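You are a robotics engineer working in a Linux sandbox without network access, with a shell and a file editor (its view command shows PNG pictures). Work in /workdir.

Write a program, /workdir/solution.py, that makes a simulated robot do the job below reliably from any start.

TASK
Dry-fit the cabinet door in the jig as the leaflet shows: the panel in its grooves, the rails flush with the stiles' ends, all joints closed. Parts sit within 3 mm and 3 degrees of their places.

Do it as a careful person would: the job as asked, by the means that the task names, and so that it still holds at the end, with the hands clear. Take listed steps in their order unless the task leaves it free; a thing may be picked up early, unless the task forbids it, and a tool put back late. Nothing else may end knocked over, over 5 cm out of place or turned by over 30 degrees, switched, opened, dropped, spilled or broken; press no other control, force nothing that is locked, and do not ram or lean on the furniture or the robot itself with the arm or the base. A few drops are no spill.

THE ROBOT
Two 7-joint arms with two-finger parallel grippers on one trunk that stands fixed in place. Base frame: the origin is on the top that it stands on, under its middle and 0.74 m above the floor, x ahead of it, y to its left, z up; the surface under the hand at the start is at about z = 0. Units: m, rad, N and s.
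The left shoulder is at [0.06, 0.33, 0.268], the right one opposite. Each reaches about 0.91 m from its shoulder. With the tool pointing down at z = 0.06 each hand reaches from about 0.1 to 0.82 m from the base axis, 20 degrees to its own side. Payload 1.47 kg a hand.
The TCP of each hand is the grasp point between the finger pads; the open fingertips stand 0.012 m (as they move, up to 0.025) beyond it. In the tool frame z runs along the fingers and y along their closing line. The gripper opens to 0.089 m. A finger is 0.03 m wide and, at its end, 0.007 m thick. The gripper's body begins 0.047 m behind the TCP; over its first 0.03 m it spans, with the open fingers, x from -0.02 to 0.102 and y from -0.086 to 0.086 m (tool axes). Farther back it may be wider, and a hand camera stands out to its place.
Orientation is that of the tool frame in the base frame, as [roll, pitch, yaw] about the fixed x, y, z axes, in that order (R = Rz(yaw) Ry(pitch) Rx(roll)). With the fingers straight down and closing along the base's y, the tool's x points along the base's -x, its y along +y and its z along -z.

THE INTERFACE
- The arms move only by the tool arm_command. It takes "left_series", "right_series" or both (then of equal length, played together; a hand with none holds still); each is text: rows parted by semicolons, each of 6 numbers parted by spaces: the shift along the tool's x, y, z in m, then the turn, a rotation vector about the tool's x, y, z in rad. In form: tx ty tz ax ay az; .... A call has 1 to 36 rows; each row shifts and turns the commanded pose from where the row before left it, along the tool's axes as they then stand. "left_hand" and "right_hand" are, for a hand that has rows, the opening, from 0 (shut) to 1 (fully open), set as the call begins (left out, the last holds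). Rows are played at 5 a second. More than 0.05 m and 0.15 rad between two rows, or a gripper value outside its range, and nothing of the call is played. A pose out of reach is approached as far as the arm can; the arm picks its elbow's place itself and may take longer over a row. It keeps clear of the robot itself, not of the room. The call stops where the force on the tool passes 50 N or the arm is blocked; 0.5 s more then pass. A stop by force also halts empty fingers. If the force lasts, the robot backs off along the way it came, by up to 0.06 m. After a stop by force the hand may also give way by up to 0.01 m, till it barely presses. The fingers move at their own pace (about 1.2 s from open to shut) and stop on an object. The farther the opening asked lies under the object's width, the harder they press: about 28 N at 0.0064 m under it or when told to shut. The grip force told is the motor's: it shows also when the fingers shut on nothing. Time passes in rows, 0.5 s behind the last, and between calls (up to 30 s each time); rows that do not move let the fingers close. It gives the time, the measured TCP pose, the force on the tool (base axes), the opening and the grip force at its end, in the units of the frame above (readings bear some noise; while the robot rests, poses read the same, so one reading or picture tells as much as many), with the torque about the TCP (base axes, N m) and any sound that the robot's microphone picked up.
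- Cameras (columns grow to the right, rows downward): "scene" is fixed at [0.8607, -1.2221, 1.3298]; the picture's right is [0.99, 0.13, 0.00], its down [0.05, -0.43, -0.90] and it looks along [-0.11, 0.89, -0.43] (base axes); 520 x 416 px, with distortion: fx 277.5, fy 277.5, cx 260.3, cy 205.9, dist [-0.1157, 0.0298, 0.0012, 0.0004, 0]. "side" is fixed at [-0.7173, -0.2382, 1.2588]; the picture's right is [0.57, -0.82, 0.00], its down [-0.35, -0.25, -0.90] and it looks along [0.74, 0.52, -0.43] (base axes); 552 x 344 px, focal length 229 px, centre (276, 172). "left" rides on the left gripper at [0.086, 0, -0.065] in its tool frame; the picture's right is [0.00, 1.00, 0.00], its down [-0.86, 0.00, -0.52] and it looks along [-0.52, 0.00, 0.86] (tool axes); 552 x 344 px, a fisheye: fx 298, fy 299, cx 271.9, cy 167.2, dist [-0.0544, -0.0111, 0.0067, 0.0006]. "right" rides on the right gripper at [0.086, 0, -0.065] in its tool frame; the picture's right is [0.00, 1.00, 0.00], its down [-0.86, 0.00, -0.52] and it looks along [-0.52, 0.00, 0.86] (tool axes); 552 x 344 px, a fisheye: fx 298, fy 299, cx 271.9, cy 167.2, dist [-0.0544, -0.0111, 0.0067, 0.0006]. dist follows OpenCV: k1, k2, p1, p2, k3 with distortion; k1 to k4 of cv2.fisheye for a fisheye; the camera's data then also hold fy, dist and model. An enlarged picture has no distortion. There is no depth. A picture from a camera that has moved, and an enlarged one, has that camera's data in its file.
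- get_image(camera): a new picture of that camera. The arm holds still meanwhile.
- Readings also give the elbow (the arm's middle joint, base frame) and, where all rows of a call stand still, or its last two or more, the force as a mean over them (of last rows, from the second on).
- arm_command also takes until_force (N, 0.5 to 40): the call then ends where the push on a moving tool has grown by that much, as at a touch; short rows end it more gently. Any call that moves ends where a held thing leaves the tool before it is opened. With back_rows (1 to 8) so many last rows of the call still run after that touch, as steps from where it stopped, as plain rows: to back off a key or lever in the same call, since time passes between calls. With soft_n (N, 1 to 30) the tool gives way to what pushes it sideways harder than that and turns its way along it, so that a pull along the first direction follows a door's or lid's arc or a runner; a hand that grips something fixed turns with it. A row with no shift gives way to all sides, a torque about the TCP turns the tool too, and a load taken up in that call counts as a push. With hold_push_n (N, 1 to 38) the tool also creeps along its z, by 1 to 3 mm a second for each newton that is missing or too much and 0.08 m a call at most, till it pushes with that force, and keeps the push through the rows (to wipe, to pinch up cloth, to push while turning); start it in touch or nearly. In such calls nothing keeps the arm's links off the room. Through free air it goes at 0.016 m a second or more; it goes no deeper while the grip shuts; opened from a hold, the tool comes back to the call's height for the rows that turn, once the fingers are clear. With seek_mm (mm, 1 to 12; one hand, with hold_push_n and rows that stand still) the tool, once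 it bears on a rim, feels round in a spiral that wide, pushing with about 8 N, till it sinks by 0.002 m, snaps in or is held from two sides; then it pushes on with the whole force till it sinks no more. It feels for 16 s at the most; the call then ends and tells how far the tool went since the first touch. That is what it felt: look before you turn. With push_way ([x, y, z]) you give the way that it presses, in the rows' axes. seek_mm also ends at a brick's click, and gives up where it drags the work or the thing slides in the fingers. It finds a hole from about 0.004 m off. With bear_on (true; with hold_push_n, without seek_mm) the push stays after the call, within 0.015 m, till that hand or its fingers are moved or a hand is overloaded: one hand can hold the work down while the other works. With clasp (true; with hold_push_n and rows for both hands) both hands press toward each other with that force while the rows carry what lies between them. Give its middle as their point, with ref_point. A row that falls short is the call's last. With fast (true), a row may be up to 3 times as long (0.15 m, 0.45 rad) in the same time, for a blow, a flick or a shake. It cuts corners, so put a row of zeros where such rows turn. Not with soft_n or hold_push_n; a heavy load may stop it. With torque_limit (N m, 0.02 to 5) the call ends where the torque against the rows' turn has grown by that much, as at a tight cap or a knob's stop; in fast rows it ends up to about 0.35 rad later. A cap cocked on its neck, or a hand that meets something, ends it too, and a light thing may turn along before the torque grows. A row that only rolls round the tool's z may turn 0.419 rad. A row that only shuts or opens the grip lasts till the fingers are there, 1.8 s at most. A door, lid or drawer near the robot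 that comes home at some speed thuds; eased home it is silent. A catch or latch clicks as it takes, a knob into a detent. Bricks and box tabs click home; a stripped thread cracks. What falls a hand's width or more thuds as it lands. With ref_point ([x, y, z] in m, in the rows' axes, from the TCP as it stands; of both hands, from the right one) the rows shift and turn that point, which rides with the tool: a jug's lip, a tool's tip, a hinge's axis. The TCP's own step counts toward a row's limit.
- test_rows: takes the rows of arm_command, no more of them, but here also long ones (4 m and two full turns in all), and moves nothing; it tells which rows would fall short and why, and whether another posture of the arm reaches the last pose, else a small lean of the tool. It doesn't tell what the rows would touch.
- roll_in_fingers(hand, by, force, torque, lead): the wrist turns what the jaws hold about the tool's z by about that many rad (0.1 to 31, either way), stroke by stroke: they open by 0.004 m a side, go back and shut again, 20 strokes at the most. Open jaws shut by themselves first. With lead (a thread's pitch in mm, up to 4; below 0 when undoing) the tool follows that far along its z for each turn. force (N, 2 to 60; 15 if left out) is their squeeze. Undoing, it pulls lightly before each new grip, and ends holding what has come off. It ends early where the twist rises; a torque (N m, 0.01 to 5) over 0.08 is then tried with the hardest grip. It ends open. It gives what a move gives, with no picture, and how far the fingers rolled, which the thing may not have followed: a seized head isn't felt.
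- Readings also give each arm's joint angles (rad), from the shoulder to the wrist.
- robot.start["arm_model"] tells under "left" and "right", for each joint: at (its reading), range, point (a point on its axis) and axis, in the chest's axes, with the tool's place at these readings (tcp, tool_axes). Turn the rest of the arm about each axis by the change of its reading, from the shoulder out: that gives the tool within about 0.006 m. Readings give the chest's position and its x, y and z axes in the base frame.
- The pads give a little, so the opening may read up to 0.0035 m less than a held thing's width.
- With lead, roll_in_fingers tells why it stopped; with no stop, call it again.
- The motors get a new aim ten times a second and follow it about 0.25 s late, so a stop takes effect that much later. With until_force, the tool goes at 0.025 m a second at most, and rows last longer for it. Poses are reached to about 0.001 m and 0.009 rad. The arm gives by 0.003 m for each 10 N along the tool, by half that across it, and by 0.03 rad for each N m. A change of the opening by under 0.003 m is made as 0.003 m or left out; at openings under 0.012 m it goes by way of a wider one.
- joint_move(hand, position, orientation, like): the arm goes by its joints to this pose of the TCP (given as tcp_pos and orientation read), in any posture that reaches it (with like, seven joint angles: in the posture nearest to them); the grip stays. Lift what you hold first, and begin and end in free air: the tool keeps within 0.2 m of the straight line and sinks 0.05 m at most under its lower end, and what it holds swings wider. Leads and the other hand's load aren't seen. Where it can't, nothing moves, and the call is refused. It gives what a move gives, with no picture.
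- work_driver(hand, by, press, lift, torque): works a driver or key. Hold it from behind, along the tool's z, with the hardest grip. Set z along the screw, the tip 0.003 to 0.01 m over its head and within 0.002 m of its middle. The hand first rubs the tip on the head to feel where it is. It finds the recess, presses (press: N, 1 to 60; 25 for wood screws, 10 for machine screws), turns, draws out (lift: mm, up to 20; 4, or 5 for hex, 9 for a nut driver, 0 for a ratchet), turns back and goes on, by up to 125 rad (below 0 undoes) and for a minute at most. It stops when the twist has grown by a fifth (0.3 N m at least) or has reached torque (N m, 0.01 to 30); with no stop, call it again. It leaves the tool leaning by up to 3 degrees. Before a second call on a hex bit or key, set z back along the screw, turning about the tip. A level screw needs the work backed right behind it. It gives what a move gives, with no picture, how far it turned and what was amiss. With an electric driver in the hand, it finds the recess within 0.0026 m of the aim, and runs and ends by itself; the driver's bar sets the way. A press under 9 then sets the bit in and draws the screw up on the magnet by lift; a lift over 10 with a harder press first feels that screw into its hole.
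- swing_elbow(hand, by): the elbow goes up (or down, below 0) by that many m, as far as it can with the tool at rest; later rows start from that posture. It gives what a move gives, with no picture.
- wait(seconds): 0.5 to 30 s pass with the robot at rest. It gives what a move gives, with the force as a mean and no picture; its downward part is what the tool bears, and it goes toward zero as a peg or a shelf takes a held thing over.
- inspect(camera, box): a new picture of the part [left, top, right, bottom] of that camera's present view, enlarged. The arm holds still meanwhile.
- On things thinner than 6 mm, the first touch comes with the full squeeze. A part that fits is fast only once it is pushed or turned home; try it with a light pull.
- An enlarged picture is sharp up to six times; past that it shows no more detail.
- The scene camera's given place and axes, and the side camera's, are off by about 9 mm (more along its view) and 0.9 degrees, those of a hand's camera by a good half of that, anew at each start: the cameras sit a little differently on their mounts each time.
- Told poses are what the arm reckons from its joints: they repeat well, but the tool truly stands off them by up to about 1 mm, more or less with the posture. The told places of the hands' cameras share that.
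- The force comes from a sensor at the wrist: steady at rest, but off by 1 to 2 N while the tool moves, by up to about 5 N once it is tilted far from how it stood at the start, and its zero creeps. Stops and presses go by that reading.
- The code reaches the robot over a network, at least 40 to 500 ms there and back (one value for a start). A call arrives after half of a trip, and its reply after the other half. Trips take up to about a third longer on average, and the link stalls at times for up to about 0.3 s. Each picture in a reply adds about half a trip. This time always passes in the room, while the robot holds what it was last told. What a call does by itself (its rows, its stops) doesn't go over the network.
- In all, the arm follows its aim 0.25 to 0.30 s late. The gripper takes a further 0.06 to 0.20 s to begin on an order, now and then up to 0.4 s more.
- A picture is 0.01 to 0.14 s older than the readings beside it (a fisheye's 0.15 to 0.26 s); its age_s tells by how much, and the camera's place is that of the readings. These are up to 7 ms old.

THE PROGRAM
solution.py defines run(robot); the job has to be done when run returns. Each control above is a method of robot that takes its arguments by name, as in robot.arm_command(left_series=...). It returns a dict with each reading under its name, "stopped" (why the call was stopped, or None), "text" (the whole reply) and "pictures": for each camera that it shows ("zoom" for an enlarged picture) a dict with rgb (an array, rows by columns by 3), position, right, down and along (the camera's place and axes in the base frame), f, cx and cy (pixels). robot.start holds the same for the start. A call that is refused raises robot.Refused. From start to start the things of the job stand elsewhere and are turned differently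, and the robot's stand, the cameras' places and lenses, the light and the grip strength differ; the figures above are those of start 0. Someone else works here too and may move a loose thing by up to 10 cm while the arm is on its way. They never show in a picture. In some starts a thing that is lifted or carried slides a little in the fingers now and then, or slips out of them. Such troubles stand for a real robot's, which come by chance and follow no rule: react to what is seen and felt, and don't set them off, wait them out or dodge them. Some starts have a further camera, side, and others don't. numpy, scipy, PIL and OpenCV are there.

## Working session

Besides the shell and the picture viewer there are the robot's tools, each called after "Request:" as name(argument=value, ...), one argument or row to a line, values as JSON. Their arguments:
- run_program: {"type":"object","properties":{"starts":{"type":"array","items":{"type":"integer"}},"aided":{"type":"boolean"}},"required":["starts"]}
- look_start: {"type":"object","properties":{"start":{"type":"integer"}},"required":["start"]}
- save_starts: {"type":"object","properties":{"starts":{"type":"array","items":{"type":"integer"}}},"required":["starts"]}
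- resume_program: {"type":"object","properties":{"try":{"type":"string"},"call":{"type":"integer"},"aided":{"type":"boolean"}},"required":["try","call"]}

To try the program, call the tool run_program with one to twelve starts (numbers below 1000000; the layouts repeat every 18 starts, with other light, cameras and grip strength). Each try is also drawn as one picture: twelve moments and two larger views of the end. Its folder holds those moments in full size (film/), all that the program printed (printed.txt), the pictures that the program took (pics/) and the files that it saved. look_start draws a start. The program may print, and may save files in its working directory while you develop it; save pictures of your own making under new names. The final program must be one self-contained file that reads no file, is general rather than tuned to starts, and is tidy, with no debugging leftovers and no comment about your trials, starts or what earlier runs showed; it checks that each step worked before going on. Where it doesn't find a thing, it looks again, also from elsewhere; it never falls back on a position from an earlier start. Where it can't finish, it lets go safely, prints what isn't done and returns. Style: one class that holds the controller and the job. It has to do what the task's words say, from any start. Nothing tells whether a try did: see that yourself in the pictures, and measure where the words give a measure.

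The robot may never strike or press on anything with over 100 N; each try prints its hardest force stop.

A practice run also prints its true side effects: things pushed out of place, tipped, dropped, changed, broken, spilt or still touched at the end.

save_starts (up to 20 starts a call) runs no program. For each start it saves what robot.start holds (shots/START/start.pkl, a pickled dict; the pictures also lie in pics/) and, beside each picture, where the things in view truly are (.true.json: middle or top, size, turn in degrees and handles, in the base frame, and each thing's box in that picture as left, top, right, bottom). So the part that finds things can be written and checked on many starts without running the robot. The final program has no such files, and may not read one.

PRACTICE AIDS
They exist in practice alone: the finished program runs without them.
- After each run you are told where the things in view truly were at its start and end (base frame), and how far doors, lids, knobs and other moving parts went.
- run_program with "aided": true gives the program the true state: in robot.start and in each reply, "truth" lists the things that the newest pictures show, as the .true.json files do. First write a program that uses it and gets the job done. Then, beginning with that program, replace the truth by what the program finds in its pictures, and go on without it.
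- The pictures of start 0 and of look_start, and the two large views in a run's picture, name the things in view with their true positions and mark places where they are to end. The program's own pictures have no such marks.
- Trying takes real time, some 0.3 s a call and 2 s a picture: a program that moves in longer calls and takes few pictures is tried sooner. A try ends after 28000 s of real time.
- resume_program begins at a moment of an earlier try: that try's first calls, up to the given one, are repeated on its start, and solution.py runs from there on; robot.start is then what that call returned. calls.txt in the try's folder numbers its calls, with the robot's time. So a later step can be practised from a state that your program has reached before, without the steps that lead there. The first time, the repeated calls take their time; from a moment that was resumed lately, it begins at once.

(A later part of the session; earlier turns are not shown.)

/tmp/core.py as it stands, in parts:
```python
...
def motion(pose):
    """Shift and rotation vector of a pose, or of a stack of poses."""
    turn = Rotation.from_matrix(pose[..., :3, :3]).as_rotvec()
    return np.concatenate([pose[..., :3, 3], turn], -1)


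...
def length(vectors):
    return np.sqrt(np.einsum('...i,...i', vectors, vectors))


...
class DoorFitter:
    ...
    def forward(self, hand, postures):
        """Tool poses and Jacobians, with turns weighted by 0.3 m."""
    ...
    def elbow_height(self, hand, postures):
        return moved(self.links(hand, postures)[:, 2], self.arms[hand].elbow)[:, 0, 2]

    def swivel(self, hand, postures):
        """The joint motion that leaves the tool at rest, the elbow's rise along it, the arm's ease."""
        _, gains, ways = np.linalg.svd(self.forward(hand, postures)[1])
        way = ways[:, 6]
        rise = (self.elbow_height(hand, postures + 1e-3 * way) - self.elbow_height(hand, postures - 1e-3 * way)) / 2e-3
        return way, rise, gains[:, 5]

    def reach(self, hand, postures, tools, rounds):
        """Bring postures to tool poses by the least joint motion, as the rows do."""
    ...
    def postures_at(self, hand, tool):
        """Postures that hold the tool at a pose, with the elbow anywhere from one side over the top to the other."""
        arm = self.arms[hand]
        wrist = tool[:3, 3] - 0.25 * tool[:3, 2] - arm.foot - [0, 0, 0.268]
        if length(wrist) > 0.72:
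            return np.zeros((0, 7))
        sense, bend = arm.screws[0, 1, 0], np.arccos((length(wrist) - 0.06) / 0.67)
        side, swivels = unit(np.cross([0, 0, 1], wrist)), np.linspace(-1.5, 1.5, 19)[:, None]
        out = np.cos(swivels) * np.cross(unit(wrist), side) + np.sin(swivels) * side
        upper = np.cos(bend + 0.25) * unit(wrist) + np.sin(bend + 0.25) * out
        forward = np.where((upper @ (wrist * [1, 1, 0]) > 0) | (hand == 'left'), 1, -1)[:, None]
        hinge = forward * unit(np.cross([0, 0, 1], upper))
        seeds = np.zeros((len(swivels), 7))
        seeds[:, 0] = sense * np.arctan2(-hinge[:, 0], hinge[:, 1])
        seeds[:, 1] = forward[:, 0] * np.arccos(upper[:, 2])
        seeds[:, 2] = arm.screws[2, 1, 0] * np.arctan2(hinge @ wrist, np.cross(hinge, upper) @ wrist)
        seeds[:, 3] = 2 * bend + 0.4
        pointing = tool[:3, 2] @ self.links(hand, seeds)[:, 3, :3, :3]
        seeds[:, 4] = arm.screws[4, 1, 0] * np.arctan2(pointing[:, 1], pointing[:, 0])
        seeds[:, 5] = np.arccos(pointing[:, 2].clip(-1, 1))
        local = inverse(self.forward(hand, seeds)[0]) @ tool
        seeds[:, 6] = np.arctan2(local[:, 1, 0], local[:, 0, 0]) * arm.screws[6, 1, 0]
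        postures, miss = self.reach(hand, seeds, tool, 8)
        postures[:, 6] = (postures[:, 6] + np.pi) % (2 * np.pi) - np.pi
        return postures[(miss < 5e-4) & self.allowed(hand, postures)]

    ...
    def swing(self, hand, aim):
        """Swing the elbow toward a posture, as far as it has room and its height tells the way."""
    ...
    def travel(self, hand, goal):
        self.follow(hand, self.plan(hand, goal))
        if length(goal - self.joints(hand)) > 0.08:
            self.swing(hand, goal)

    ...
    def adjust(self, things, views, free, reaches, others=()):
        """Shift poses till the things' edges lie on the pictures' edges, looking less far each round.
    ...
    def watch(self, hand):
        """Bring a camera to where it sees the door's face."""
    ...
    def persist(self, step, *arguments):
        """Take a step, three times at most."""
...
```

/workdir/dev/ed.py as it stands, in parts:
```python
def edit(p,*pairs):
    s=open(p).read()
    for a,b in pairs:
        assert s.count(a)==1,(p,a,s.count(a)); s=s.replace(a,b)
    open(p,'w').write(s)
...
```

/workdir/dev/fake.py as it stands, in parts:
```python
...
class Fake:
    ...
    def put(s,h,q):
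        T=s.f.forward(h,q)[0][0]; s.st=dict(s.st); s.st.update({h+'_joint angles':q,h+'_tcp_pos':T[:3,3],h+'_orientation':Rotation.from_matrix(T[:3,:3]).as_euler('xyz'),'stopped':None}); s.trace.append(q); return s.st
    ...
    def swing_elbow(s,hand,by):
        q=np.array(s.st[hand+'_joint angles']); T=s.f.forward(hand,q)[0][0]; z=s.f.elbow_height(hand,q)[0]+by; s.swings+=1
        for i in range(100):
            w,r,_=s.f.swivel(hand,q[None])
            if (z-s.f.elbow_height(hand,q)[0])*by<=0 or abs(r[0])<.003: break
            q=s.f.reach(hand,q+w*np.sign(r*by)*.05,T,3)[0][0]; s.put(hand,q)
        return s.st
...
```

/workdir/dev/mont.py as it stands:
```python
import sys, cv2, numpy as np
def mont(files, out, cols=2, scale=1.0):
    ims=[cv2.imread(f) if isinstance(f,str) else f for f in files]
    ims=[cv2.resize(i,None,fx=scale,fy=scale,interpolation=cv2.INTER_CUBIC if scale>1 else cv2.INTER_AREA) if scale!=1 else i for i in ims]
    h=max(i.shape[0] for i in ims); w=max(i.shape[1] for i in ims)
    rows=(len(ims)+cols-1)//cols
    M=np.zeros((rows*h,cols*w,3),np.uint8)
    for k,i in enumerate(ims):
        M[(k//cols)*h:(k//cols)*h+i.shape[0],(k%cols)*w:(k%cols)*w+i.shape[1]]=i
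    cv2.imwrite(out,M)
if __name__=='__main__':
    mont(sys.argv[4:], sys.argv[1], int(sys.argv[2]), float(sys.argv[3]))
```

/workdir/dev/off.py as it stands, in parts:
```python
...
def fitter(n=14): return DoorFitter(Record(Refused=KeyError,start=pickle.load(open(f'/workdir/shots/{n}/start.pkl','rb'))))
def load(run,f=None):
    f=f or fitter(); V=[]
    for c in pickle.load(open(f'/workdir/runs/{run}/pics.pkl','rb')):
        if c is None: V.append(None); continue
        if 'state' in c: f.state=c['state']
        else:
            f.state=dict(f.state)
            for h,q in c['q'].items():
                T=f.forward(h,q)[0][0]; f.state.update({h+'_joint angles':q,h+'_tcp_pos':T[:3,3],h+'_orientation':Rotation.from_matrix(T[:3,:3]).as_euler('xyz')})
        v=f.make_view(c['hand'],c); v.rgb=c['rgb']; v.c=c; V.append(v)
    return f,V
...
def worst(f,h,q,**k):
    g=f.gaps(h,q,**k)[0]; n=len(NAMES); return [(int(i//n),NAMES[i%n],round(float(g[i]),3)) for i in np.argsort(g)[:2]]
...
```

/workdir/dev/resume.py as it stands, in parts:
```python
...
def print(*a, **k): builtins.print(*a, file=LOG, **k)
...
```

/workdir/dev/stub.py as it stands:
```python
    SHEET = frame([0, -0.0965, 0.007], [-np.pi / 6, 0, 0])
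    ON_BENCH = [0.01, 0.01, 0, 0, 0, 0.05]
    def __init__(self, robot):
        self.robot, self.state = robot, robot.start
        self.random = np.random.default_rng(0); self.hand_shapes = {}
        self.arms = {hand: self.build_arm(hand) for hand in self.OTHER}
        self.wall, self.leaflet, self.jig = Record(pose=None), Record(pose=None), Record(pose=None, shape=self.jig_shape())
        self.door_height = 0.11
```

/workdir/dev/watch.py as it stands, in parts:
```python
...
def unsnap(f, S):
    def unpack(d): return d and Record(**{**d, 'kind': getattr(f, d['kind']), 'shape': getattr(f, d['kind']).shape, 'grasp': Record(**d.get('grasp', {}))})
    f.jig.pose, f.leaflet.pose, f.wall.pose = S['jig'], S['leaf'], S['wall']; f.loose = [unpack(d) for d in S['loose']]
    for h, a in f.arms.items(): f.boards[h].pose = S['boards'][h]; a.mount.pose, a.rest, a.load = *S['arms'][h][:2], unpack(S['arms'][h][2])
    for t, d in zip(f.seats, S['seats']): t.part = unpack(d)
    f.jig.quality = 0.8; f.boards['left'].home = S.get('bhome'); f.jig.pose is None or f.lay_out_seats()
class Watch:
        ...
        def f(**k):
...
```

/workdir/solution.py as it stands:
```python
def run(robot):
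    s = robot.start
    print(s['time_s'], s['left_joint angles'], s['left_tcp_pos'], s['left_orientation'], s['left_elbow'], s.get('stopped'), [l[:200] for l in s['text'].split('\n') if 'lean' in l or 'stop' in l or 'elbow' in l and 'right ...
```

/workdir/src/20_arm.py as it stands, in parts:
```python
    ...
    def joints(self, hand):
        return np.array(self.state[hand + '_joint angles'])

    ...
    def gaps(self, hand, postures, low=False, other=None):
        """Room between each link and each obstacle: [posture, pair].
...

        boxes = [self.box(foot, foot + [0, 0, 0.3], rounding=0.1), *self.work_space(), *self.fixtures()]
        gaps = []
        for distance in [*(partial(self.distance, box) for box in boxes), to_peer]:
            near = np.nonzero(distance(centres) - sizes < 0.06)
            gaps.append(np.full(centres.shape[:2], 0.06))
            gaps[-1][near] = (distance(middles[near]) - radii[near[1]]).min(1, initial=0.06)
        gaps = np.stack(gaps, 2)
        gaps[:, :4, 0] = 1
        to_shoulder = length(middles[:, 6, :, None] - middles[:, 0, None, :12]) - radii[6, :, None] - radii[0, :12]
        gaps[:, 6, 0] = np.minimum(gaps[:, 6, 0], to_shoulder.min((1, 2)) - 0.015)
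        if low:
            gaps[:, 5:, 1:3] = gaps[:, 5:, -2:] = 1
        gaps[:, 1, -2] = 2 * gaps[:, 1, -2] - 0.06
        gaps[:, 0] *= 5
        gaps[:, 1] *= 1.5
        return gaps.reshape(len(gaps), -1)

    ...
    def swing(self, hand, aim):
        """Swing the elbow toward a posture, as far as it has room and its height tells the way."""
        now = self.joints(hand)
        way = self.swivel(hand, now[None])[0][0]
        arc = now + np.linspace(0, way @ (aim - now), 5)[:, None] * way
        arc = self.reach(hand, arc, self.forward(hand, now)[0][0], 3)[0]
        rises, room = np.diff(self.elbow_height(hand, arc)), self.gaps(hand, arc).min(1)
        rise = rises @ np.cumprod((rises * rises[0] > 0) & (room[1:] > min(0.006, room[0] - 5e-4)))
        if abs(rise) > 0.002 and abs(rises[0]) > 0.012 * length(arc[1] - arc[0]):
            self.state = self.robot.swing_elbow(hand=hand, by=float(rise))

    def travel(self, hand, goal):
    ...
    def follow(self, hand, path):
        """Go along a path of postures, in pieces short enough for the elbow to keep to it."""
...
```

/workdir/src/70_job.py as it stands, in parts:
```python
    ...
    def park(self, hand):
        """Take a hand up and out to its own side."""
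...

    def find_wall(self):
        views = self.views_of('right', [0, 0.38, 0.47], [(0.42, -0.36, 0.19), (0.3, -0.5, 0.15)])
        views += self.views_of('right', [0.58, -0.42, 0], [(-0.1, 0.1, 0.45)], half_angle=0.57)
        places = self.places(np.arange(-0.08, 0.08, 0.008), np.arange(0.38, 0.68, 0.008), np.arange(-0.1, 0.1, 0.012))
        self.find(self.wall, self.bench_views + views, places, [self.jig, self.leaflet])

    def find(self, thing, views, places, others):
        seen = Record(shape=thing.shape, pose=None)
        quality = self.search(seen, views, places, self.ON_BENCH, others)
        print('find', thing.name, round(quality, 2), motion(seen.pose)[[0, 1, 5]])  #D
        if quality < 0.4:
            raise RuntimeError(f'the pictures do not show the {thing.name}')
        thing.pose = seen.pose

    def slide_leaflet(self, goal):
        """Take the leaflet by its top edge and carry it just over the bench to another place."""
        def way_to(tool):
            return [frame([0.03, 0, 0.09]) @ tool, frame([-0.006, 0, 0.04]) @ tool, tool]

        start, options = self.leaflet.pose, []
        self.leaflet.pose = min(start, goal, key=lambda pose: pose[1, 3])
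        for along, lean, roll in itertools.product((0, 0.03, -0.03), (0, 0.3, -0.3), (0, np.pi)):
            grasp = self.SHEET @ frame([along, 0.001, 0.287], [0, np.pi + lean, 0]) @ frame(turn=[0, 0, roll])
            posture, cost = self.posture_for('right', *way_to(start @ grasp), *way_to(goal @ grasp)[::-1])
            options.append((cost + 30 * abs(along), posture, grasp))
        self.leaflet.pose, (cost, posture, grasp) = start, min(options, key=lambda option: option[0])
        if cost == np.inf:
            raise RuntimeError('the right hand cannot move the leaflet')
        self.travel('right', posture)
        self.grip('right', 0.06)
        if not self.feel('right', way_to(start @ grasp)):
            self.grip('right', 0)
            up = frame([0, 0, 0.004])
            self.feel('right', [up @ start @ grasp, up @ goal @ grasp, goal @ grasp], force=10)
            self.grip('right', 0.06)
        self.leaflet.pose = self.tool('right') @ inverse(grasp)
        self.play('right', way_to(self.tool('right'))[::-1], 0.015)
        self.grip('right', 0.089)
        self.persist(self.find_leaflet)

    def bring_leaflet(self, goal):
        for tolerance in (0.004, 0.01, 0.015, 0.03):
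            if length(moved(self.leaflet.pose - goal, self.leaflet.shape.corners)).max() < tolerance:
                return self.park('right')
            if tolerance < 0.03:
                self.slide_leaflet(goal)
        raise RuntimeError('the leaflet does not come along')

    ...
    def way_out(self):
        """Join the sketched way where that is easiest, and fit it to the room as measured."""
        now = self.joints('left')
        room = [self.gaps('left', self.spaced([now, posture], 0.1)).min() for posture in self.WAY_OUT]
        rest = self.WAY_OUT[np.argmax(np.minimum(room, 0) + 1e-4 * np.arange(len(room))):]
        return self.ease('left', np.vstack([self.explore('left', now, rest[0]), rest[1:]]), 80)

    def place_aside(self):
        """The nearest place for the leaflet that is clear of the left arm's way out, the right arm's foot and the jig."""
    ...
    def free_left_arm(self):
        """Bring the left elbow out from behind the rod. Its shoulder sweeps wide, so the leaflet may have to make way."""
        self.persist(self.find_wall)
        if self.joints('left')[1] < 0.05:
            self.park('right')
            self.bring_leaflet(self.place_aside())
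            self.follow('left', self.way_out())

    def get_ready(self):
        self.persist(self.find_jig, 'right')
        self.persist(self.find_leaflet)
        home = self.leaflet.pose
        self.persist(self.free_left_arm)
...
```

```bash
cd /workdir
cat > dev/t_swing.py <<'E'
from off import *
from builtins import print
import core; core.print=lambda *a,**k:0
np.set_printoptions(precision=2,suppress=True,linewidth=220)
exec(open('/workdir/dev/watch.py').read().split('class Watch')[0])
E=pickle.load(open('/workdir/runs/052_start363/end.pkl','rb')); f=fitter(3); f.state=E['state']; unsnap(f,E['snap'])
q=np.array([0.915,-0.066,-1.595,2.066,-0.344,2.107,1.527]); T=f.forward('left',q)[0][0]
for sign in (1,-1):
    p=q[None].copy(); last=None
    for i in range(40):
        w,r,e=f.swivel('left',p); w=w[0]; r=r[0]
        s=sign*np.sign(w[0]) if last is None else np.sign(w@last); last=w*s
        if i%2==0: print(sign,p[0],round(f.elbow_height('left',p)[0],4),round(r*s,4),round(e[0],3),worst(f,'left',p[0]))
        p=f.reach('left',p+.1*last,T,3)[0]
E
dev/py dev/t_swing.py | cut -c1-150
```

```text
1 [ 0.915 -0.066 -1.595  2.066 -0.344  2.107  1.527] 0.5603 0.0129 0.011 [(2, 'stud', 0.002), (1, 'rod', 0.003)]
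1 [ 0.9861 -0.0132 -1.6847  2.0699 -0.3287  2.0904  1.4827] 0.5609 0.0004 0.017 [(1, 'rod', 0.012), (2, 'stud', 0.015)]
1 [ 1.1256 -0.0055 -1.827   2.0704 -0.3265  2.0881  1.4762] 0.5609 0.0 0.039 [(1, 'rod', 0.014), (2, 'stud', 0.017)]
1 [ 1.2667 -0.0036 -1.9688  2.0705 -0.3259  2.0874  1.4745] 0.5609 0.0 0.061 [(1, 'rod', 0.014), (2, 'stud', 0.018)]
1 [ 1.4079 -0.0027 -2.1104  2.0706 -0.3256  2.0871  1.4736] 0.5609 0.0 0.081 [(1, 'rod', 0.014), (2, 'stud', 0.018)]
1 [ 1.5492 -0.0022 -2.2519  2.0706 -0.3255  2.0869  1.4731] 0.5609 -0.0 0.099 [(1, 'rod', 0.014), (2, 'stud', 0.018)]
1 [ 1.6905 -0.0019 -2.3934  2.0707 -0.3254  2.0868  1.4727] 0.5609 -0.0 0.115 [(1, 'rod', 0.014), (2, 'stud', 0.018)]
1 [ 1.8319 -0.0017 -2.5349  2.0707 -0.3253  2.0867  1.4725] 0.5609 -0.0 0.129 [(1, 'rod', 0.015), (2, 'stud', 0.018)]
1 [ 1.9733 -0.0016 -2.6763  2.0707 -0.3252  2.0866  1.4722] 0.5609 -0.0 0.141 [(1, 'rod', 0.015), (2, 'stud', 0.018)]
1 [ 2.1146 -0.0015 -2.8178  2.0706 -0.3252  2.0865  1.472 ] 0.5609 -0.0 0.15 [(1, 'rod', 0.015), (2, 'stud', 0.019)]
1 [ 2.256  -0.0015 -2.9593  2.0706 -0.3251  2.0865  1.4718] 0.5609 -0.0 0.157 [(1, 'rod', 0.015), (2, 'stud', 0.019)]
1 [ 2.3974 -0.0015 -3.1007  2.0706 -0.325   2.0864  1.4717] 0.5609 -0.0 0.161 [(1, 'rod', 0.015), (2, 'stud', 0.019)]
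1 [ 2.5388 -0.0015 -3.2422  2.0706 -0.325   2.0864  1.4715] 0.5609 -0.0 0.163 [(1, 'rod', 0.015), (2, 'stud', 0.019)]
1 [ 2.6802 -0.0016 -3.3837  2.0706 -0.3249  2.0863  1.4713] 0.5609 -0.0 0.161 [(1, 'rod', 0.015), (2, 'stud', 0.019)]
1 [ 2.8215 -0.0017 -3.5251  2.0706 -0.3249  2.0862  1.4711] 0.5609 -0.0 0.156 [(1, 'rod', 0.015), (2, 'stud', 0.019)]
1 [ 2.9629 -0.0018 -3.6666  2.0705 -0.3248  2.0861  1.4708] 0.5609 -0.0 0.148 [(1, 'rod', 0.015), (2, 'stud', 0.019)]
1 [ 3.1043 -0.002  -3.8081  2.0705 -0.3247  2.086   1.4705] 0.5609 -0.0 0.136 [(1, 'rod', 0.015), (2, 'stud', 0.019)]
1 [ 3.2456 -0.0023 -3.9496  2.0705 -0.3245  2.0859  1.4702] 0.5609 -0.0 0.121 [(1, 'rod', 0.015), (2, 'stud', 0.019)]
1 [ 3.387  -0.0028 -4.0911  2.0705 -0.3243  2.0857  1.4697] 0.5609 -0.0 0.102 [(1, 'rod', 0.015), (2, 'stud', 0.019)]
1 [ 3.5282 -0.0036 -4.2326  2.0706 -0.3241  2.0855  1.469 ] 0.5609 -0.0 0.082 [(1, 'rod', 0.015), (2, 'stud', 0.019)]
-1 [ 0.915 -0.066 -1.595  2.066 -0.344  2.107  1.527] 0.5603 -0.0129 0.011 [(2, 'stud', 0.002), (1, 'rod', 0.003)]
-1 [ 0.9271 -0.2054 -1.5569  2.055  -0.3812  2.154   1.6444] 0.555 -0.0403 0.034 [(2, 'stud', -0.029), (1, 'rod', -0.02)]
-1 [ 0.9514 -0.3469 -1.5281  2.0427 -0.4138  2.2061  1.7652] 0.5443 -0.0661 0.057 [(2, 'stud', -0.055), (1, 'rod', -0.046)]
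-1 [ 0.9782 -0.487  -1.4995  2.0293 -0.4405  2.2615  1.8871] 0.5287 -0.0895 0.079 [(1, 'rod', -0.064), (2, 'stud', -0.059)]
-1 [ 1.0065 -0.6251 -1.4699  2.015  -0.4606  2.3191  2.0109] 0.5087 -0.1098 0.1 [(1, 'rod', -0.069), (1, 'stud', -0.069)]
-1 [ 1.0364 -0.7606 -1.4389  1.9999 -0.4732  2.3778  2.1371] 0.485 -0.1263 0.119 [(1, 'stud', -0.087), (1, 'rod', -0.06)]
-1 [ 1.0678 -0.8929 -1.4065  1.9841 -0.4779  2.4365  2.2664] 0.4585 -0.1386 0.135 [(1, 'stud', -0.088), (1, 'rod', -0.059)]
-1 [ 1.1008 -1.0212 -1.3726  1.9678 -0.4737  2.4939  2.3994] 0.4299 -0.1464 0.149 [(1, 'stud', -0.095), (1, 'rod', -0.034)]
-1 [ 1.1354 -1.1446 -1.3372  1.9512 -0.4601  2.5488  2.5365] 0.4002 -0.1496 0.159 [(1, 'stud', -0.095), (2, 'stud', 0.012)]
-1 [ 1.1717 -1.2623 -1.3007  1.9347 -0.4368  2.5999  2.678 ] 0.3703 -0.1487 0.166 [(1, 'stud', -0.097), (2, 'stud', 0.02)]
-1 [ 1.2095 -1.3737 -1.2633  1.9186 -0.4038  2.6462  2.8237] 0.341 -0.1444 0.171 [(1, 'stud', -0.096), (2, 'stud', 0.024)]
-1 [ 1.2487 -1.4784 -1.2252  1.9035 -0.3614  2.6866  2.9732] 0.3128 -0.1375 0.173 [(1, 'stud', -0.097), (2, 'stud', 0.024)]
-1 [ 1.2892 -1.5764 -1.1864  1.8898 -0.3106  2.7207  3.1258] 0.2861 -0.1293 0.173 [(1, 'stud', -0.092), (2, 'stud', 0.022)]
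-1 [ 1.3311 -1.668  -1.1469  1.8781 -0.2526  2.7482  3.2807] 0.2611 -0.1208 0.173 [(1, 'stud', -0.09), (2, 'stud', 0.017)]
-1 [ 1.3746 -1.754  -1.1064  1.8687 -0.189   2.7689  3.4372] 0.2378 -0.1125 0.172 [(1, 'stud', -0.09), (2, 'stud', 0.01)]
-1 [ 1.4201 -1.8351 -1.064   1.8621 -0.1214  2.7831  3.5944] 0.2161 -0.1048 0.171 [(1, 'stud', -0.094), (2, 'stud', 0.006)]
-1 [ 1.4683 -1.9123 -1.019   1.8584 -0.0514  2.7907  3.7515] 0.1958 -0.0979 0.169 [(1, 'stud', -0.097), (2, 'stud', 0.007)]
-1 [ 1.5202 -1.9863 -0.97    1.8577  0.0192  2.7921  3.9078] 0.1769 -0.0914 0.167 [(1, 'stud', -0.089), (2, 'loose', -0.004)]
-1 [ 1.577  -2.0576 -0.9155  1.86    0.0886  2.7875  4.0622] 0.1593 -0.0852 0.165 [(1, 'stud', -0.082), (2, 'loose', -0.022)]
-1 [ 1.6401 -2.1261 -0.8539  1.865   0.155   2.7769  4.2137] 0.1429 -0.0786 0.162 [(1, 'stud', -0.066), (2, 'loose', -0.036)]
```

```bash
cd /workdir
cat > dev/t_swing2.py <<'E'
from off import *
from builtins import print
np.set_printoptions(precision=3,suppress=True,linewidth=220)
f=fitter(3); R=[]
for p in sorted(glob.glob('/workdir/runs/050_*/trace.pkl')+glob.glob('/workdir/runs/045_*/trace.pkl')+glob.glob('/workdir/runs/049_*/trace.pkl')):
    T=pickle.load(open(p,'rb'))
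    for a,b in zip(T,T[1:]):
        if b[1]=='swing_elbow':
            h=max(('left','right'),key=lambda h:length(np.subtract(a[2][h+'_joint angles'],b[2][h+'_joint angles'])))
            Q=np.array([a[2][h+'_joint angles'],b[2][h+'_joint angles']]); w,r,e=f.swivel(h,Q); d=Q[1]-Q[0]
            R.append([*(r*np.sign(w@d)),length(d),np.diff(f.elbow_height(h,Q))[0],h=='left',Q[0,1],Q[1,1]])
R=np.array(R); print(len(R)); M=R[R[:,2]>.02]; print(len(M))
for t in (.003,.006,.012,.02,.03): print(t,(abs(M[:,0])<t).sum(),(abs(M[:,1])<t).sum())
print('over the top'); print(M[M[:,0]*M[:,1]<0][:25]); print('flat start'); print(M[abs(M[:,0])<.012][:25]); print(np.percentile(M[:,2],[50,90,99,100]))
E
dev/py dev/t_swing2.py
```

```text
7544
5286
0.003 0 0
0.006 0 0
0.012 1 0
0.02 7 18
0.03 41 51
over the top
[]
flat start
[[-0.012 -0.016  0.144 -0.002  1.     0.309  0.33 ]]
[0.085 0.104 0.179 0.45 ]
```

```bash
cd /workdir && cat > /tmp/e.py <<'E'
import sys; sys.path.insert(0,'/workdir/dev')
from ed import edit
edit('/workdir/src/20_arm.py',
('''        """Swing the elbow toward a posture, as far as it has room and its height tells the way."""
        now = self.joints(hand)
        way = self.swivel(hand, now[None])[0][0]
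        arc = now + np.linspace(0, way @ (aim - now), 5)[:, None] * way
        arc = self.reach(hand, arc, self.forward(hand, now)[0][0], 3)[0]
        rises, room = np.diff(self.elbow_height(hand, arc)), self.gaps(hand, arc).min(1)
        rise = rises @ np.cumprod((rises * rises[0] > 0) & (room[1:] > min(0.006, room[0] - 5e-4)))
        if abs(rise) > 0.002 and abs(rises[0]) > 0.012 * length(arc[1] - arc[0]):
            self.state = self.robot.swing_elbow(hand=hand, by=float(rise))
''','''        """Swing the elbow toward a posture as far as it has room; not near its top, where height does not tell the way."""
        now = self.joints(hand)
        way = self.swivel(hand, now[None])[0][0]
        way = way * (way @ (aim - now))
        arc = self.reach(hand, now + np.linspace(0, 1, 5)[:, None] * way, self.forward(hand, now)[0][0], 3)[0]
        ways, slopes, _ = self.swivel(hand, arc)
        slopes, room = slopes * np.sign(ways @ way), self.gaps(hand, arc).min(1)
        sure = np.cumprod((slopes * np.sign(slopes[0]) > 0.015) & (room > min(0.006, room[0] - 5e-4)))
        rise = np.diff(self.elbow_height(hand, arc)) @ sure[1:]
        if abs(rise) > 0.002:
            self.state = self.robot.swing_elbow(hand=hand, by=float(rise))
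'''),
('''        gaps[:, :4, 0] = 1
''','''        gaps[:, :4, 0] = 1
        if hand == 'left' and self.arms[hand].rest is not None:  # once out, the upper arm is not to rear up to the rod
            gaps[:, 1, 0] = 0.2 * np.atleast_2d(postures)[:, 1]
'''))
edit('/workdir/src/70_job.py',
('''    def find_wall(self):
''','''    def find_wall(self):
        """Find the rod. It lies far from the jig, so the camera's place on its mount is fitted again to all that it saw."""
'''),
('''        self.find(self.wall, self.bench_views + views, places, [self.jig, self.leaflet])
''','''        self.find(self.wall, self.bench_views + views, places, [self.jig, self.leaflet])
        things, mount = [self.jig, self.leaflet, self.wall], self.arms['right'].mount
        self.adjust(things, self.bench_views + views, [*((thing, self.ON_BENCH) for thing in things), (mount, mount.leeway)],
                    (8, 6, 6, 4, 4, 3, 3, 2, 2, 2))
        print('wall', motion(self.wall.pose)[[0, 1, 5]], motion(self.jig.pose)[[0, 1, 5]], mm(mount.pose))  #D
'''),
('''        self.persist(self.find_wall)
        if self.joints('left')[1] < 0.05:
            self.park('right')
            self.bring_leaflet(self.place_aside())
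            self.follow('left', self.way_out())
''','''        if self.joints('left')[1] < 0.05:
            try:
                self.park('right')
                self.bring_leaflet(self.place_aside())
                self.follow('left', self.way_out())
            except RuntimeError:
                self.persist(self.find_wall)
                raise
'''),
('''        self.persist(self.find_leaflet)
        home = self.leaflet.pose
''','''        self.persist(self.find_leaflet)
        self.persist(self.find_wall)
        home = self.leaflet.pose
'''))
E
python3 /tmp/e.py && dev/final && awk 'length>124' solution.py; grep -n "def rise" -A28 src/60_handle.py; grep -n "def need_room" -A14 src/*.py
```

```text
        self.adjust(things, self.bench_views + views, [*((thing, self.ON_BENCH) for thing in things), (mount, mount.leeway)],
90:    def rise(self, hand):
91-        """Go up till the hand and its load are over the work. An empty hand goes aslant where its elbow needs that."""
92-        for _ in range(3):
93-            middles, radii = self.body(hand, self.joints(hand))
94-            lifts = np.arange(0, 0.25, 0.005)
95-            room = np.min([self.distance(box, middles[0, 6] + lifts[:, None, None] * [0, 0, 1]) - radii[6]
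96-                           for box in self.work_space()], (0, 2))
97-            lift, now = lifts[np.argmax(room > 0.025)], self.hand(hand)
98-            straight, *aslant = ([frame([0, 0, min(lift, 0.04)]) @ now.pose, frame([out, 0, lift]) @ now.pose]
99-                                 for out in ((0,) if self.arms[hand].load else (0, 0.04, 0.08, 0.12, -0.05)))
100-            ways = [straight] + [way for way in aslant
101-                                 if self.room_between(now.shape, self.line(way), self.things()) > 0.01]
102-            if not lift or not self.feel(hand, max(ways, key=lambda way: min(self.clearance(hand, way), 0.015)), force=15):
103-                return
104-        raise RuntimeError(f'the {hand} hand is caught')
105-
106-    def lift(self, hold):
107-        """Lift the part just gripped, upright so that it does not jam in a slot, and feel that nothing hangs on it."""
108-        hand, part = hold.hand, self.arms[hold.hand].load
109-        tool = self.righting(part, part.pose) @ self.tool(hand)
110-        caught = self.feel(hand, [frame([0, 0, 0.001]) @ tool, frame([0, 0, 0.025]) @ tool], force=12)
111-        weight = (part.tare - self.force(hand))[2]
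112-        print('   weight', part.kind.name, round(weight, 2), caught)  #D
113-        if caught or weight > 0.9 + 7500 * part.kind.size.prod():
114-            self.feel(hand, [tool])
115-            self.release(hand, hold.openings[0], 0.05)
116-            raise RuntimeError(f'something holds on to the {part.kind.name}')
117-        self.draw_inland(hand)
118-        self.rise(hand)
src/60_handle.py:23:    def need_room(self, hand, poses):
src/60_handle.py-24-        if self.clearance(hand, poses) < 0.006:
src/60_handle.py-25-            raise RuntimeError(f'the {hand} arm has no room to work')
src/60_handle.py-26-
src/60_handle.py-27-    def force(self, hand):
src/60_handle.py-28-        self.state = self.at_rest = self.robot.wait(seconds=0.5)
src/60_handle.py-29-        return np.array(self.state[hand + '_contact_force'])
src/60_handle.py-30-
src/60_handle.py-31-    @staticmethod
src/60_handle.py-32-    def slips(part):
src/60_handle.py-33-        """The poses to which a part may have slid or swung between the fingers that hold it."""
src/60_handle.py-34-        pivot, shifts = frame(part.grasp.touch, part.grasp.pose[:3, :3]), np.linspace(-0.024, 0.024, 13)
src/60_handle.py-35-        moves = np.tile([frame(turn=[0, angle, 0]) for angle in np.linspace(-0.6, 0.6, 31)], (13, 13, 1, 1, 1))
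src/60_handle.py-36-        moves[..., 0, 3], moves[..., 2, 3] = shifts[:, None, None], shifts[:, None]
src/60_handle.py-37-        return part.pose @ pivot @ moves.reshape(-1, 4, 4) @ inverse(pivot)
```

```bash
cd /workdir && cat > /tmp/e.py <<'E'
import sys; sys.path.insert(0,'/workdir/dev')
from ed import edit
edit('/workdir/src/70_job.py',
('''        things, mount = [self.jig, self.leaflet, self.wall], self.arms['right'].mount
        self.adjust(things, self.bench_views + views, [*((thing, self.ON_BENCH) for thing in things), (mount, mount.leeway)],
                    (8, 6, 6, 4, 4, 3, 3, 2, 2, 2))
''','''        things, mount = [self.jig, self.leaflet, self.wall], self.arms['right'].mount
        free = [(thing, self.ON_BENCH) for thing in things] + [(mount, mount.leeway)]
        self.adjust(things, self.bench_views + views, free, (8, 6, 6, 4, 4, 3, 3, 2, 2, 2))
'''))
E
python3 /tmp/e.py && dev/final && awk 'length>124' solution.py; cat > dev/t_tmp.py <<'E'
from off import *
import core as S
from fake import Fake
from builtins import print
S.print=lambda *a,**k:0
np.set_printoptions(precision=2,suppress=True,linewidth=200)
exec(open('/workdir/dev/watch.py').read().split('class Watch')[0])
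E=pickle.load(open('/workdir/runs/052_start363/end.pkl','rb'))
T=pickle.load(open('/workdir/runs/050_start340/trace.pkl','rb')); goal=[np.array(s['left_joint angles']) for n,name,s,st in T if n>1172 and name=='wait'][0]
cases=[([-1.17,.56,2.04,1.75,-.65,1.97,-1.92],goal),([1.18,.99,-2.19,2.68,1.05,1.77,.25],None),([1.0,.9,-2.1,2.6,1.1,1.8,2.2],None),([.9,.06,-1.62,2.07,-.31,2.07,1.43],None),([.915,-.066,-1.595,2.066,-.344,2.107,1.527],None)]
for q,g in cases:
    out=[]
    for n in range(5):
        r=Fake(3,S,.05); r.rng=np.random.default_rng(n); f=r.f=S.DoorFitter(r); f.state=r.st=E['state']; unsnap(f,E['snap']); f.random=np.random.default_rng(n); f.door_height=.16
        f.state=r.put('left',np.array(q)); t=time.time()
        try: f.travel('left',f.arms['left'].rest if g is None else g)
        except RuntimeError as e: out.append(str(e)); continue
        Q=np.array(r.trace); out.append((round(float(Q[:,1].min()),2),r.calls,r.swings,round(time.time()-t,1)))
    print(out,flush=True)
E
dev/py dev/t_tmp.py; timeout 170 dev/py dev/t_esc3.py 0 2 4 6 10 14 16 | cut -c1-170
```

```text
[(0.56, 8, 5, 2.1), (0.56, 7, 6, 3.3), (0.55, 9, 5, 1.8), (0.56, 9, 6, 2.5), (0.56, 8, 6, 2.1)]
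[(0.42, 5, 4, 2.2), (0.22, 8, 4, 2.7), (0.42, 5, 4, 2.1), (0.42, 5, 3, 2.4), (0.42, 5, 3, 1.9)]
[(0.42, 4, 1, 1.7), (0.42, 4, 2, 2.1), (0.42, 4, 2, 1.6), (0.42, 4, 2, 3.2), (0.42, 4, 3, 1.7)]
[(0.06, 4, 2, 3.6), (0.06, 4, 2, 4.0), (0.06, 4, 3, 4.1), (0.06, 4, 3, 3.8), (0.06, 4, 2, 3.9)]
[(-0.07, 7, 2, 0.7), (-0.07, 8, 2, 1.1), (-0.07, 6, 2, 0.8), (-0.07, 8, 2, 1.0), (-0.07, 7, 3, 0.8)]
0 [0.197 0.043] 1.4 slide [-0.1 -0.  -0. ] [ 1.7 -0.9] 27 (1, 'rod', 0.016) | slide [ 0.  0. -0.] [ 1.5 -0.5] (2, 'rod', 0.06) 26
2 [ 0.184 -0.006] 1.62 slide [-0.06 -0.02  0.  ] [ 2.2 -1.2] 22 (1, 'rod', 0.015) | 2 (6, 'loose', 0.057) | slide [-0. -0.  0.] [ 1.6 -0.7] (2, 'rod', 0.06) 35
4 [0.206 0.033] 1.61 slide [-0.1  0.  -0. ] [ 1.6 -0.8] 29 (1, 'rod', 0.015) | 2 (0, 'leaflet', 0.057) | slide [-0.  0. -0.] [ 1.6 -0.4] (2, 'rod', 0.06) 30
6 [0.165 0.003] 1.52 slide [-0.06 -0.03  0.12] [ 2.3 -1.3] 26 (1, 'rod', 0.016) | 2 (0, 'leaflet', 0.051) | slide [ 0.  0. -0.] [ 2.4 -1. ] (2, 'rod', 0.06) 39
10 [ 0.206 -0.017] 1.5 slide [-0.04  0.   -0.  ] [ 1.6 -0.7] 25 (1, 'rod', 0.015) | slide [-0.  0. -0.] [ 1.5 -0.5] (2, 'rod', 0.06) 26
14 [ 0.186 -0.047] 1.5 7 (1, 'rod', 0.013) | (2, 'rod', 0.06) 15
16 [ 0.177 -0.046] 1.52 8 (1, 'rod', 0.015) | (2, 'rod', 0.06) 16
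```

```bash
cd /workdir && dev/final && grep -c '#D' solution.py; cp -r src backup/src_057; cp solution.py backup/solution_057.py
```

```text
0
```

Request:
run_program(
  starts=[378,381,364,365,366,367,368,369,370,371,372,373],
)

```text
start 378: the program ran to its end; ended at 2191 s after 968 calls; force stops 0; side effects: none; picture: runs/057_start378/film.png
truly, at the start (base frame, m): door jig middle [0.466, 0.02, 0.055], turned -102.0 degrees; grooved stile middle [0.539, -0.248, 0.038], turned -179.0 degrees; tenoned rail middle [0.585, 0.444, 0.047], turned 179.0 degrees; tenoned rail middle [0.362, 0.337, 0.015], turned -174.0 degrees; thin door panel middle [0.43, 0.389, 0.056], turned 86.0 degrees; grooved stile middle [0.518, -0.283, 0.038], turned -180.0 degrees; rail board middle [0.475, 0.386, 0.012], turned 86.0 degrees; leaflet middle [0.197, 0.043, 0.133], turned 80.0 degrees; stile board middle [0.518, -0.248, 0.011], turned 90.0 degrees
truly, at the end (base frame, m): door jig middle [0.466, 0.02, 0.055], turned -102.0 degrees; grooved stile middle [0.466, 0.019, 0.049], turned -103.0 degrees; tenoned rail middle [0.486, 0.109, 0.115], turned -102.0 degrees; tenoned rail middle [0.446, -0.07, 0.115], turned 78.0 degrees; thin door panel middle [0.466, 0.019, 0.114], turned -103.0 degrees; grooved stile middle [0.466, 0.021, 0.182], turned -103.0 degrees; rail board middle [0.475, 0.386, 0.012], turned 86.0 degrees; stile board middle [0.518, -0.248, 0.011], turned 90.0 degrees
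Setback: the jig does not stay in its place.
The door is dry-fitted.

start 381: the program ran to its end; ended at 4653 s after 1998 calls; force stops 0; side effects: none; picture: runs/057_start381/film.png
truly, at the start (base frame, m): 
truly, at the end (base frame, m): door jig middle [0.524, 0.01, 0.055], turned 146.0 degrees; grooved stile middle [0.524, 0.01, 0.049], turned 146.0 degrees; tenoned rail middle [0.449, 0.061, 0.115], turned -34.0 degrees; tenoned rail middle [0.6, -0.041, 0.115], turned 146.0 degrees; thin door panel middle [0.525, 0.01, 0.114], turned -34.0 degrees; grooved stile middle [0.524, 0.01, 0.182], turned 146.0 degrees; stile board middle [0.508, -0.289, 0.011], turned 73.0 degrees; rail board middle [0.479, 0.423, 0.012], turned 73.0 degrees
Setback: the rail slipped out of the left hand.
Setback: the panel slipped out of the left hand.
The door is dry-fitted.

start 364: the program ran to its end; ended at 1635 s after 648 calls; force stops 0; side effects: none; picture: runs/057_start364/film.png
truly, at the start (base frame, m): door jig middle [0.503, 0.039, 0.055], turned -91.0 degrees; grooved stile middle [0.452, -0.172, 0.029], turned 6.0 degrees; tenoned rail middle [0.367, 0.371, 0.047], turned -97.0 degrees; tenoned rail middle [0.463, 0.261, 0.014], turned 101.0 degrees; thin door panel middle [0.444, 0.387, 0.056], turned 92.0 degrees; grooved stile middle [0.516, -0.335, 0.038], turned -179.0 degrees; leaflet middle [0.206, 0.033, 0.133], turned 92.0 degrees; rail board middle [0.489, 0.389, 0.012], turned 92.0 degrees
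truly, at the end (base frame, m): door jig middle [0.503, 0.039, 0.055], turned -91.0 degrees; grooved stile middle [0.503, 0.038, 0.049], turned 89.0 degrees; tenoned rail middle [0.505, 0.131, 0.115], turned -91.0 degrees; tenoned rail middle [0.501, -0.053, 0.115], turned 89.0 degrees; thin door panel middle [0.503, 0.038, 0.114], turned 89.0 degrees; grooved stile middle [0.503, 0.04, 0.182], turned -91.0 degrees; rail board middle [0.49, 0.389, 0.012], turned 93.0 degrees; stile board middle [0.516, -0.3, 0.011], turned 91.0 degrees
Setback: the stile slipped out of the right hand.
The door is dry-fitted.

start 365: the program ran to its end; ended at 1352 s after 594 calls; force stops 0; side effects: none; picture: runs/057_start365/film.png
truly, at the start (base frame, m): door jig middle [0.45, 0.02, 0.055], turned 25.0 degrees; grooved stile middle [0.435, -0.205, 0.01], turned 14.0 degrees; tenoned rail middle [0.611, 0.449, 0.047], turned 74.0 degrees; tenoned rail middle [0.586, 0.337, 0.047], turned 83.0 degrees; thin door panel middle [0.421, 0.342, 0.056], turned 114.0 degrees; grooved stile middle [0.511, -0.339, 0.038], turned -161.0 degrees; leaflet middle [0.174, 0.041, 0.133], turned 89.0 degrees; rail board middle [0.462, 0.359, 0.012], turned 114.0 degrees; stile board middle [0.5, -0.306, 0.011], turned 109.0 degrees
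truly, at the end (base frame, m): door jig middle [0.45, 0.02, 0.055], turned 25.0 degrees; grooved stile middle [0.45, 0.02, 0.049], turned 25.0 degrees; tenoned rail middle [0.368, -0.019, 0.115], turned 25.0 degrees; tenoned rail middle [0.533, 0.059, 0.115], turned -155.0 degrees; thin door panel middle [0.45, 0.02, 0.114], turned 25.0 degrees; grooved stile middle [0.451, 0.02, 0.182], turned -155.0 degrees; rail board middle [0.46, 0.359, 0.012], turned 113.0 degrees; stile board middle [0.5, -0.306, 0.011], turned 109.0 degrees
The door is dry-fitted.

start 366: the program ran to its end; ended at 1463 s after 616 calls; force stops 0; side effects: none; picture: runs/057_start366/film.png
truly, at the start (base frame, m): door jig middle [0.446, 0.035, 0.055], turned 142.0 degrees; grooved stile middle [0.511, -0.151, 0.029], turned 175.0 degrees; tenoned rail middle [0.359, 0.338, 0.047], turned 43.0 degrees; tenoned rail middle [0.613, 0.275, 0.047], turned 58.0 degrees; thin door panel middle [0.42, 0.349, 0.056], turned 82.0 degrees; grooved stile middle [0.505, -0.344, 0.038], turned -171.0 degrees; leaflet middle [0.165, 0.003, 0.133], turned 87.0 degrees; rail board middle [0.465, 0.343, 0.012], turned 82.0 degrees; stile board middle [0.499, -0.31, 0.011], turned 99.0 degrees
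truly, at the end (base frame, m): door jig middle [0.446, 0.035, 0.055], turned 142.0 degrees; grooved stile middle [0.446, 0.035, 0.049], turned 143.0 degrees; tenoned rail middle [0.373, 0.091, 0.115], turned -37.0 degrees; tenoned rail middle [0.519, -0.021, 0.115], turned 143.0 degrees; thin door panel middle [0.446, 0.035, 0.114], turned 142.0 degrees; grooved stile middle [0.446, 0.035, 0.182], turned -38.0 degrees; stile board middle [0.499, -0.31, 0.011], turned 99.0 degrees; rail board middle [0.464, 0.343, 0.012], turned 83.0 degrees
Setback: the left arm does not get through.
The door is dry-fitted.

start 367: the program ran to its end; ended at 1342 s after 587 calls; force stops 0; side effects: none; picture: runs/057_start367/film.png
truly, at the start (base frame, m): door jig middle [0.477, -0.062, 0.055], turned 173.0 degrees; grooved stile middle [0.485, -0.388, 0.029], turned 167.0 degrees; tenoned rail middle [0.604, 0.239, 0.047], turned -56.0 degrees; tenoned rail middle [0.491, 0.42, 0.042], turned -86.0 degrees; thin door panel middle [0.456, 0.387, 0.056], turned 94.0 degrees; grooved stile middle [0.547, -0.285, 0.038], turned -177.0 degrees; leaflet middle [0.169, 0.016, 0.133], turned 88.0 degrees; stile board middle [0.545, -0.25, 0.011], turned 93.0 degrees; rail board middle [0.505, 0.39, 0.012], turned 94.0 degrees
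truly, at the end (base frame, m): door jig middle [0.477, -0.062, 0.055], turned 173.0 degrees; grooved stile middle [0.477, -0.062, 0.049], turned 173.0 degrees; tenoned rail middle [0.569, -0.073, 0.115], turned 173.0 degrees; tenoned rail middle [0.386, -0.05, 0.115], turned -7.0 degrees; thin door panel middle [0.478, -0.062, 0.114], turned -7.0 degrees; grooved stile middle [0.478, -0.062, 0.182], turned 173.0 degrees; rail board middle [0.507, 0.391, 0.012], turned 94.0 degrees; stile board middle [0.545, -0.25, 0.011], turned 93.0 degrees
The door is dry-fitted.

start 368: the program ran to its end; ended at 1311 s after 583 calls; force stops 0; side effects: none; picture: runs/057_start368/film.png
truly, at the start (base frame, m): door jig middle [0.499, 0.01, 0.055], turned 126.0 degrees; grooved stile middle [0.542, -0.356, 0.029], turned 179.0 degrees; tenoned rail middle [0.628, 0.252, 0.047], turned 96.0 degrees; tenoned rail middle [0.406, 0.293, 0.047], turned 24.0 degrees; thin door panel middle [0.432, 0.387, 0.056], turned 112.0 degrees; grooved stile middle [0.47, -0.284, 0.038], turned -177.0 degrees; leaflet middle [0.208, 0.033, 0.133], turned 89.0 degrees; rail board middle [0.473, 0.404, 0.012], turned 112.0 degrees; stile board middle [0.468, -0.249, 0.011], turned 93.0 degrees
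truly, at the end (base frame, m): door jig middle [0.499, 0.01, 0.055], turned 126.0 degrees; grooved stile middle [0.499, 0.011, 0.049], turned -54.0 degrees; tenoned rail middle [0.554, -0.064, 0.115], turned 126.0 degrees; tenoned rail middle [0.445, 0.084, 0.115], turned -54.0 degrees; thin door panel middle [0.5, 0.01, 0.114], turned 126.0 degrees; grooved stile middle [0.499, 0.01, 0.182], turned 126.0 degrees; rail board middle [0.475, 0.404, 0.012], turned 112.0 degrees; stile board middle [0.468, -0.249, 0.011], turned 93.0 degrees
The door is dry-fitted.

start 369: the program ran to its end; ended at 1418 s after 678 calls; force stops 0; side effects: none; picture: runs/057_start369/film.png
truly, at the start (base frame, m): door jig middle [0.478, 0.121, 0.055], turned 172.0 degrees; grooved stile middle [0.551, -0.152, 0.035], turned 46.0 degrees; tenoned rail middle [0.531, 0.495, 0.047], turned -42.0 degrees; tenoned rail middle [0.357, 0.276, 0.015], turned 1.0 degrees; thin door panel middle [0.418, 0.355, 0.056], turned 90.0 degrees; grooved stile middle [0.524, -0.296, 0.038], turned 175.0 degrees; leaflet middle [0.197, 0.014, 0.133], turned 92.0 degrees; rail board middle [0.463, 0.355, 0.012], turned 90.0 degrees; stile board middle [0.527, -0.261, 0.011], turned 85.0 degrees
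truly, at the end (base frame, m): door jig middle [0.478, 0.121, 0.055], turned 172.0 degrees; grooved stile middle [0.479, 0.121, 0.049], turned -8.0 degrees; tenoned rail middle [0.569, 0.108, 0.115], turned 171.0 degrees; tenoned rail middle [0.388, 0.135, 0.115], turned -8.0 degrees; thin door panel middle [0.477, 0.122, 0.114], turned -8.0 degrees; grooved stile middle [0.478, 0.121, 0.182], turned 172.0 degrees; rail board middle [0.463, 0.355, 0.012], turned 90.0 degrees; stile board middle [0.527, -0.261, 0.011], turned 85.0 degrees
The door is dry-fitted.

start 370: the program ran to its end; ended at 1901 s after 807 calls; force stops 0; side effects: none; picture: runs/057_start370/film.png
truly, at the start (base frame, m): door jig middle [0.551, 0.03, 0.055], turned -64.0 degrees; grooved stile middle [0.482, -0.263, 0.038], turned -160.0 degrees; tenoned rail middle [0.363, 0.28, 0.047], turned -108.0 degrees; tenoned rail middle [0.495, 0.459, 0.047], turned -151.0 degrees; thin door panel middle [0.442, 0.351, 0.056], turned 86.0 degrees; grooved stile middle [0.506, -0.329, 0.038], turned -160.0 degrees; rail board middle [0.487, 0.348, 0.012], turned 86.0 degrees; leaflet middle [0.206, -0.017, 0.133], turned 86.0 degrees; stile board middle [0.494, -0.296, 0.011], turned 110.0 degrees
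truly, at the end (base frame, m): door jig middle [0.551, 0.03, 0.055], turned -64.0 degrees; grooved stile middle [0.551, 0.03, 0.049], turned -64.0 degrees; tenoned rail middle [0.591, -0.053, 0.115], turned 115.0 degrees; tenoned rail middle [0.512, 0.113, 0.115], turned -65.0 degrees; thin door panel middle [0.551, 0.029, 0.114], turned -64.0 degrees; grooved stile middle [0.551, 0.03, 0.182], turned -65.0 degrees; rail board middle [0.488, 0.348, 0.012], turned 86.0 degrees; stile board middle [0.494, -0.296, 0.011], turned 110.0 degrees
Setback: the rail slipped out of the left hand.
The door is dry-fitted.

start 371: the program ran to its end; ended at 1738 s after 758 calls; force stops 0; side effects: none; picture: runs/057_start371/film.png
truly, at the start (base frame, m): 
truly, at the end (base frame, m): door jig middle [0.548, 0.066, 0.055], turned -64.0 degrees; grooved stile middle [0.548, 0.066, 0.049], turned -64.0 degrees; tenoned rail middle [0.507, 0.148, 0.115], turned -64.0 degrees; tenoned rail middle [0.589, -0.017, 0.115], turned 116.0 degrees; thin door panel middle [0.549, 0.064, 0.114], turned -63.0 degrees; grooved stile middle [0.548, 0.067, 0.182], turned -64.0 degrees; rail board middle [0.497, 0.367, 0.012], turned 86.0 degrees; stile board middle [0.517, -0.296, 0.011], turned 94.0 degrees
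Setback: the left arm does not get through.
The door is dry-fitted.

start 372: the program ran to its end; ended at 1107 s after 491 calls; force stops 0; side effects: none; picture: runs/057_start372/film.png
truly, at the start (base frame, m): door jig middle [0.526, -0.018, 0.055], turned 176.0 degrees; grooved stile middle [0.524, -0.247, 0.038], turned -180.0 degrees; tenoned rail middle [0.567, 0.222, 0.047], turned 179.0 degrees; tenoned rail middle [0.599, 0.528, 0.01], turned -45.0 degrees; thin door panel middle [0.425, 0.409, 0.056], turned 85.0 degrees; grooved stile middle [0.524, -0.317, 0.038], turned -180.0 degrees; leaflet middle [0.196, -0.036, 0.133], turned 81.0 degrees; stile board middle [0.524, -0.282, 0.011], turned 90.0 degrees
truly, at the end (base frame, m): door jig middle [0.526, -0.018, 0.055], turned 176.0 degrees; grooved stile middle [0.525, -0.018, 0.049], turned 176.0 degrees; tenoned rail middle [0.618, -0.024, 0.115], turned 176.0 degrees; tenoned rail middle [0.435, -0.012, 0.115], turned -4.0 degrees; thin door panel middle [0.526, -0.018, 0.114], turned -4.0 degrees; grooved stile middle [0.525, -0.018, 0.182], turned 176.0 degrees; rail board middle [0.47, 0.405, 0.012], turned 85.0 degrees; stile board middle [0.524, -0.282, 0.011], turned 90.0 degrees
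The door is dry-fitted.

start 373: the program ran to its end; ended at 2542 s after 1139 calls; force stops 0; side effects: none; picture: runs/057_start373/film.png
truly, at the start (base frame, m): 
truly, at the end (base frame, m): door jig middle [0.515, -0.064, 0.055], turned -2.0 degrees; grooved stile middle [0.516, -0.064, 0.049], turned 178.0 degrees; tenoned rail middle [0.424, -0.06, 0.115], turned -2.0 degrees; tenoned rail middle [0.607, -0.067, 0.115], turned 177.0 degrees; thin door panel middle [0.515, -0.064, 0.114], turned -3.0 degrees; grooved stile middle [0.515, -0.064, 0.182], turned 177.0 degrees; stile board middle [0.478, -0.29, 0.011], turned 96.0 degrees; rail board middle [0.49, 0.378, 0.012], turned 86.0 degrees
Setback: the panel slipped out of the left hand.
The door is dry-fitted.
```

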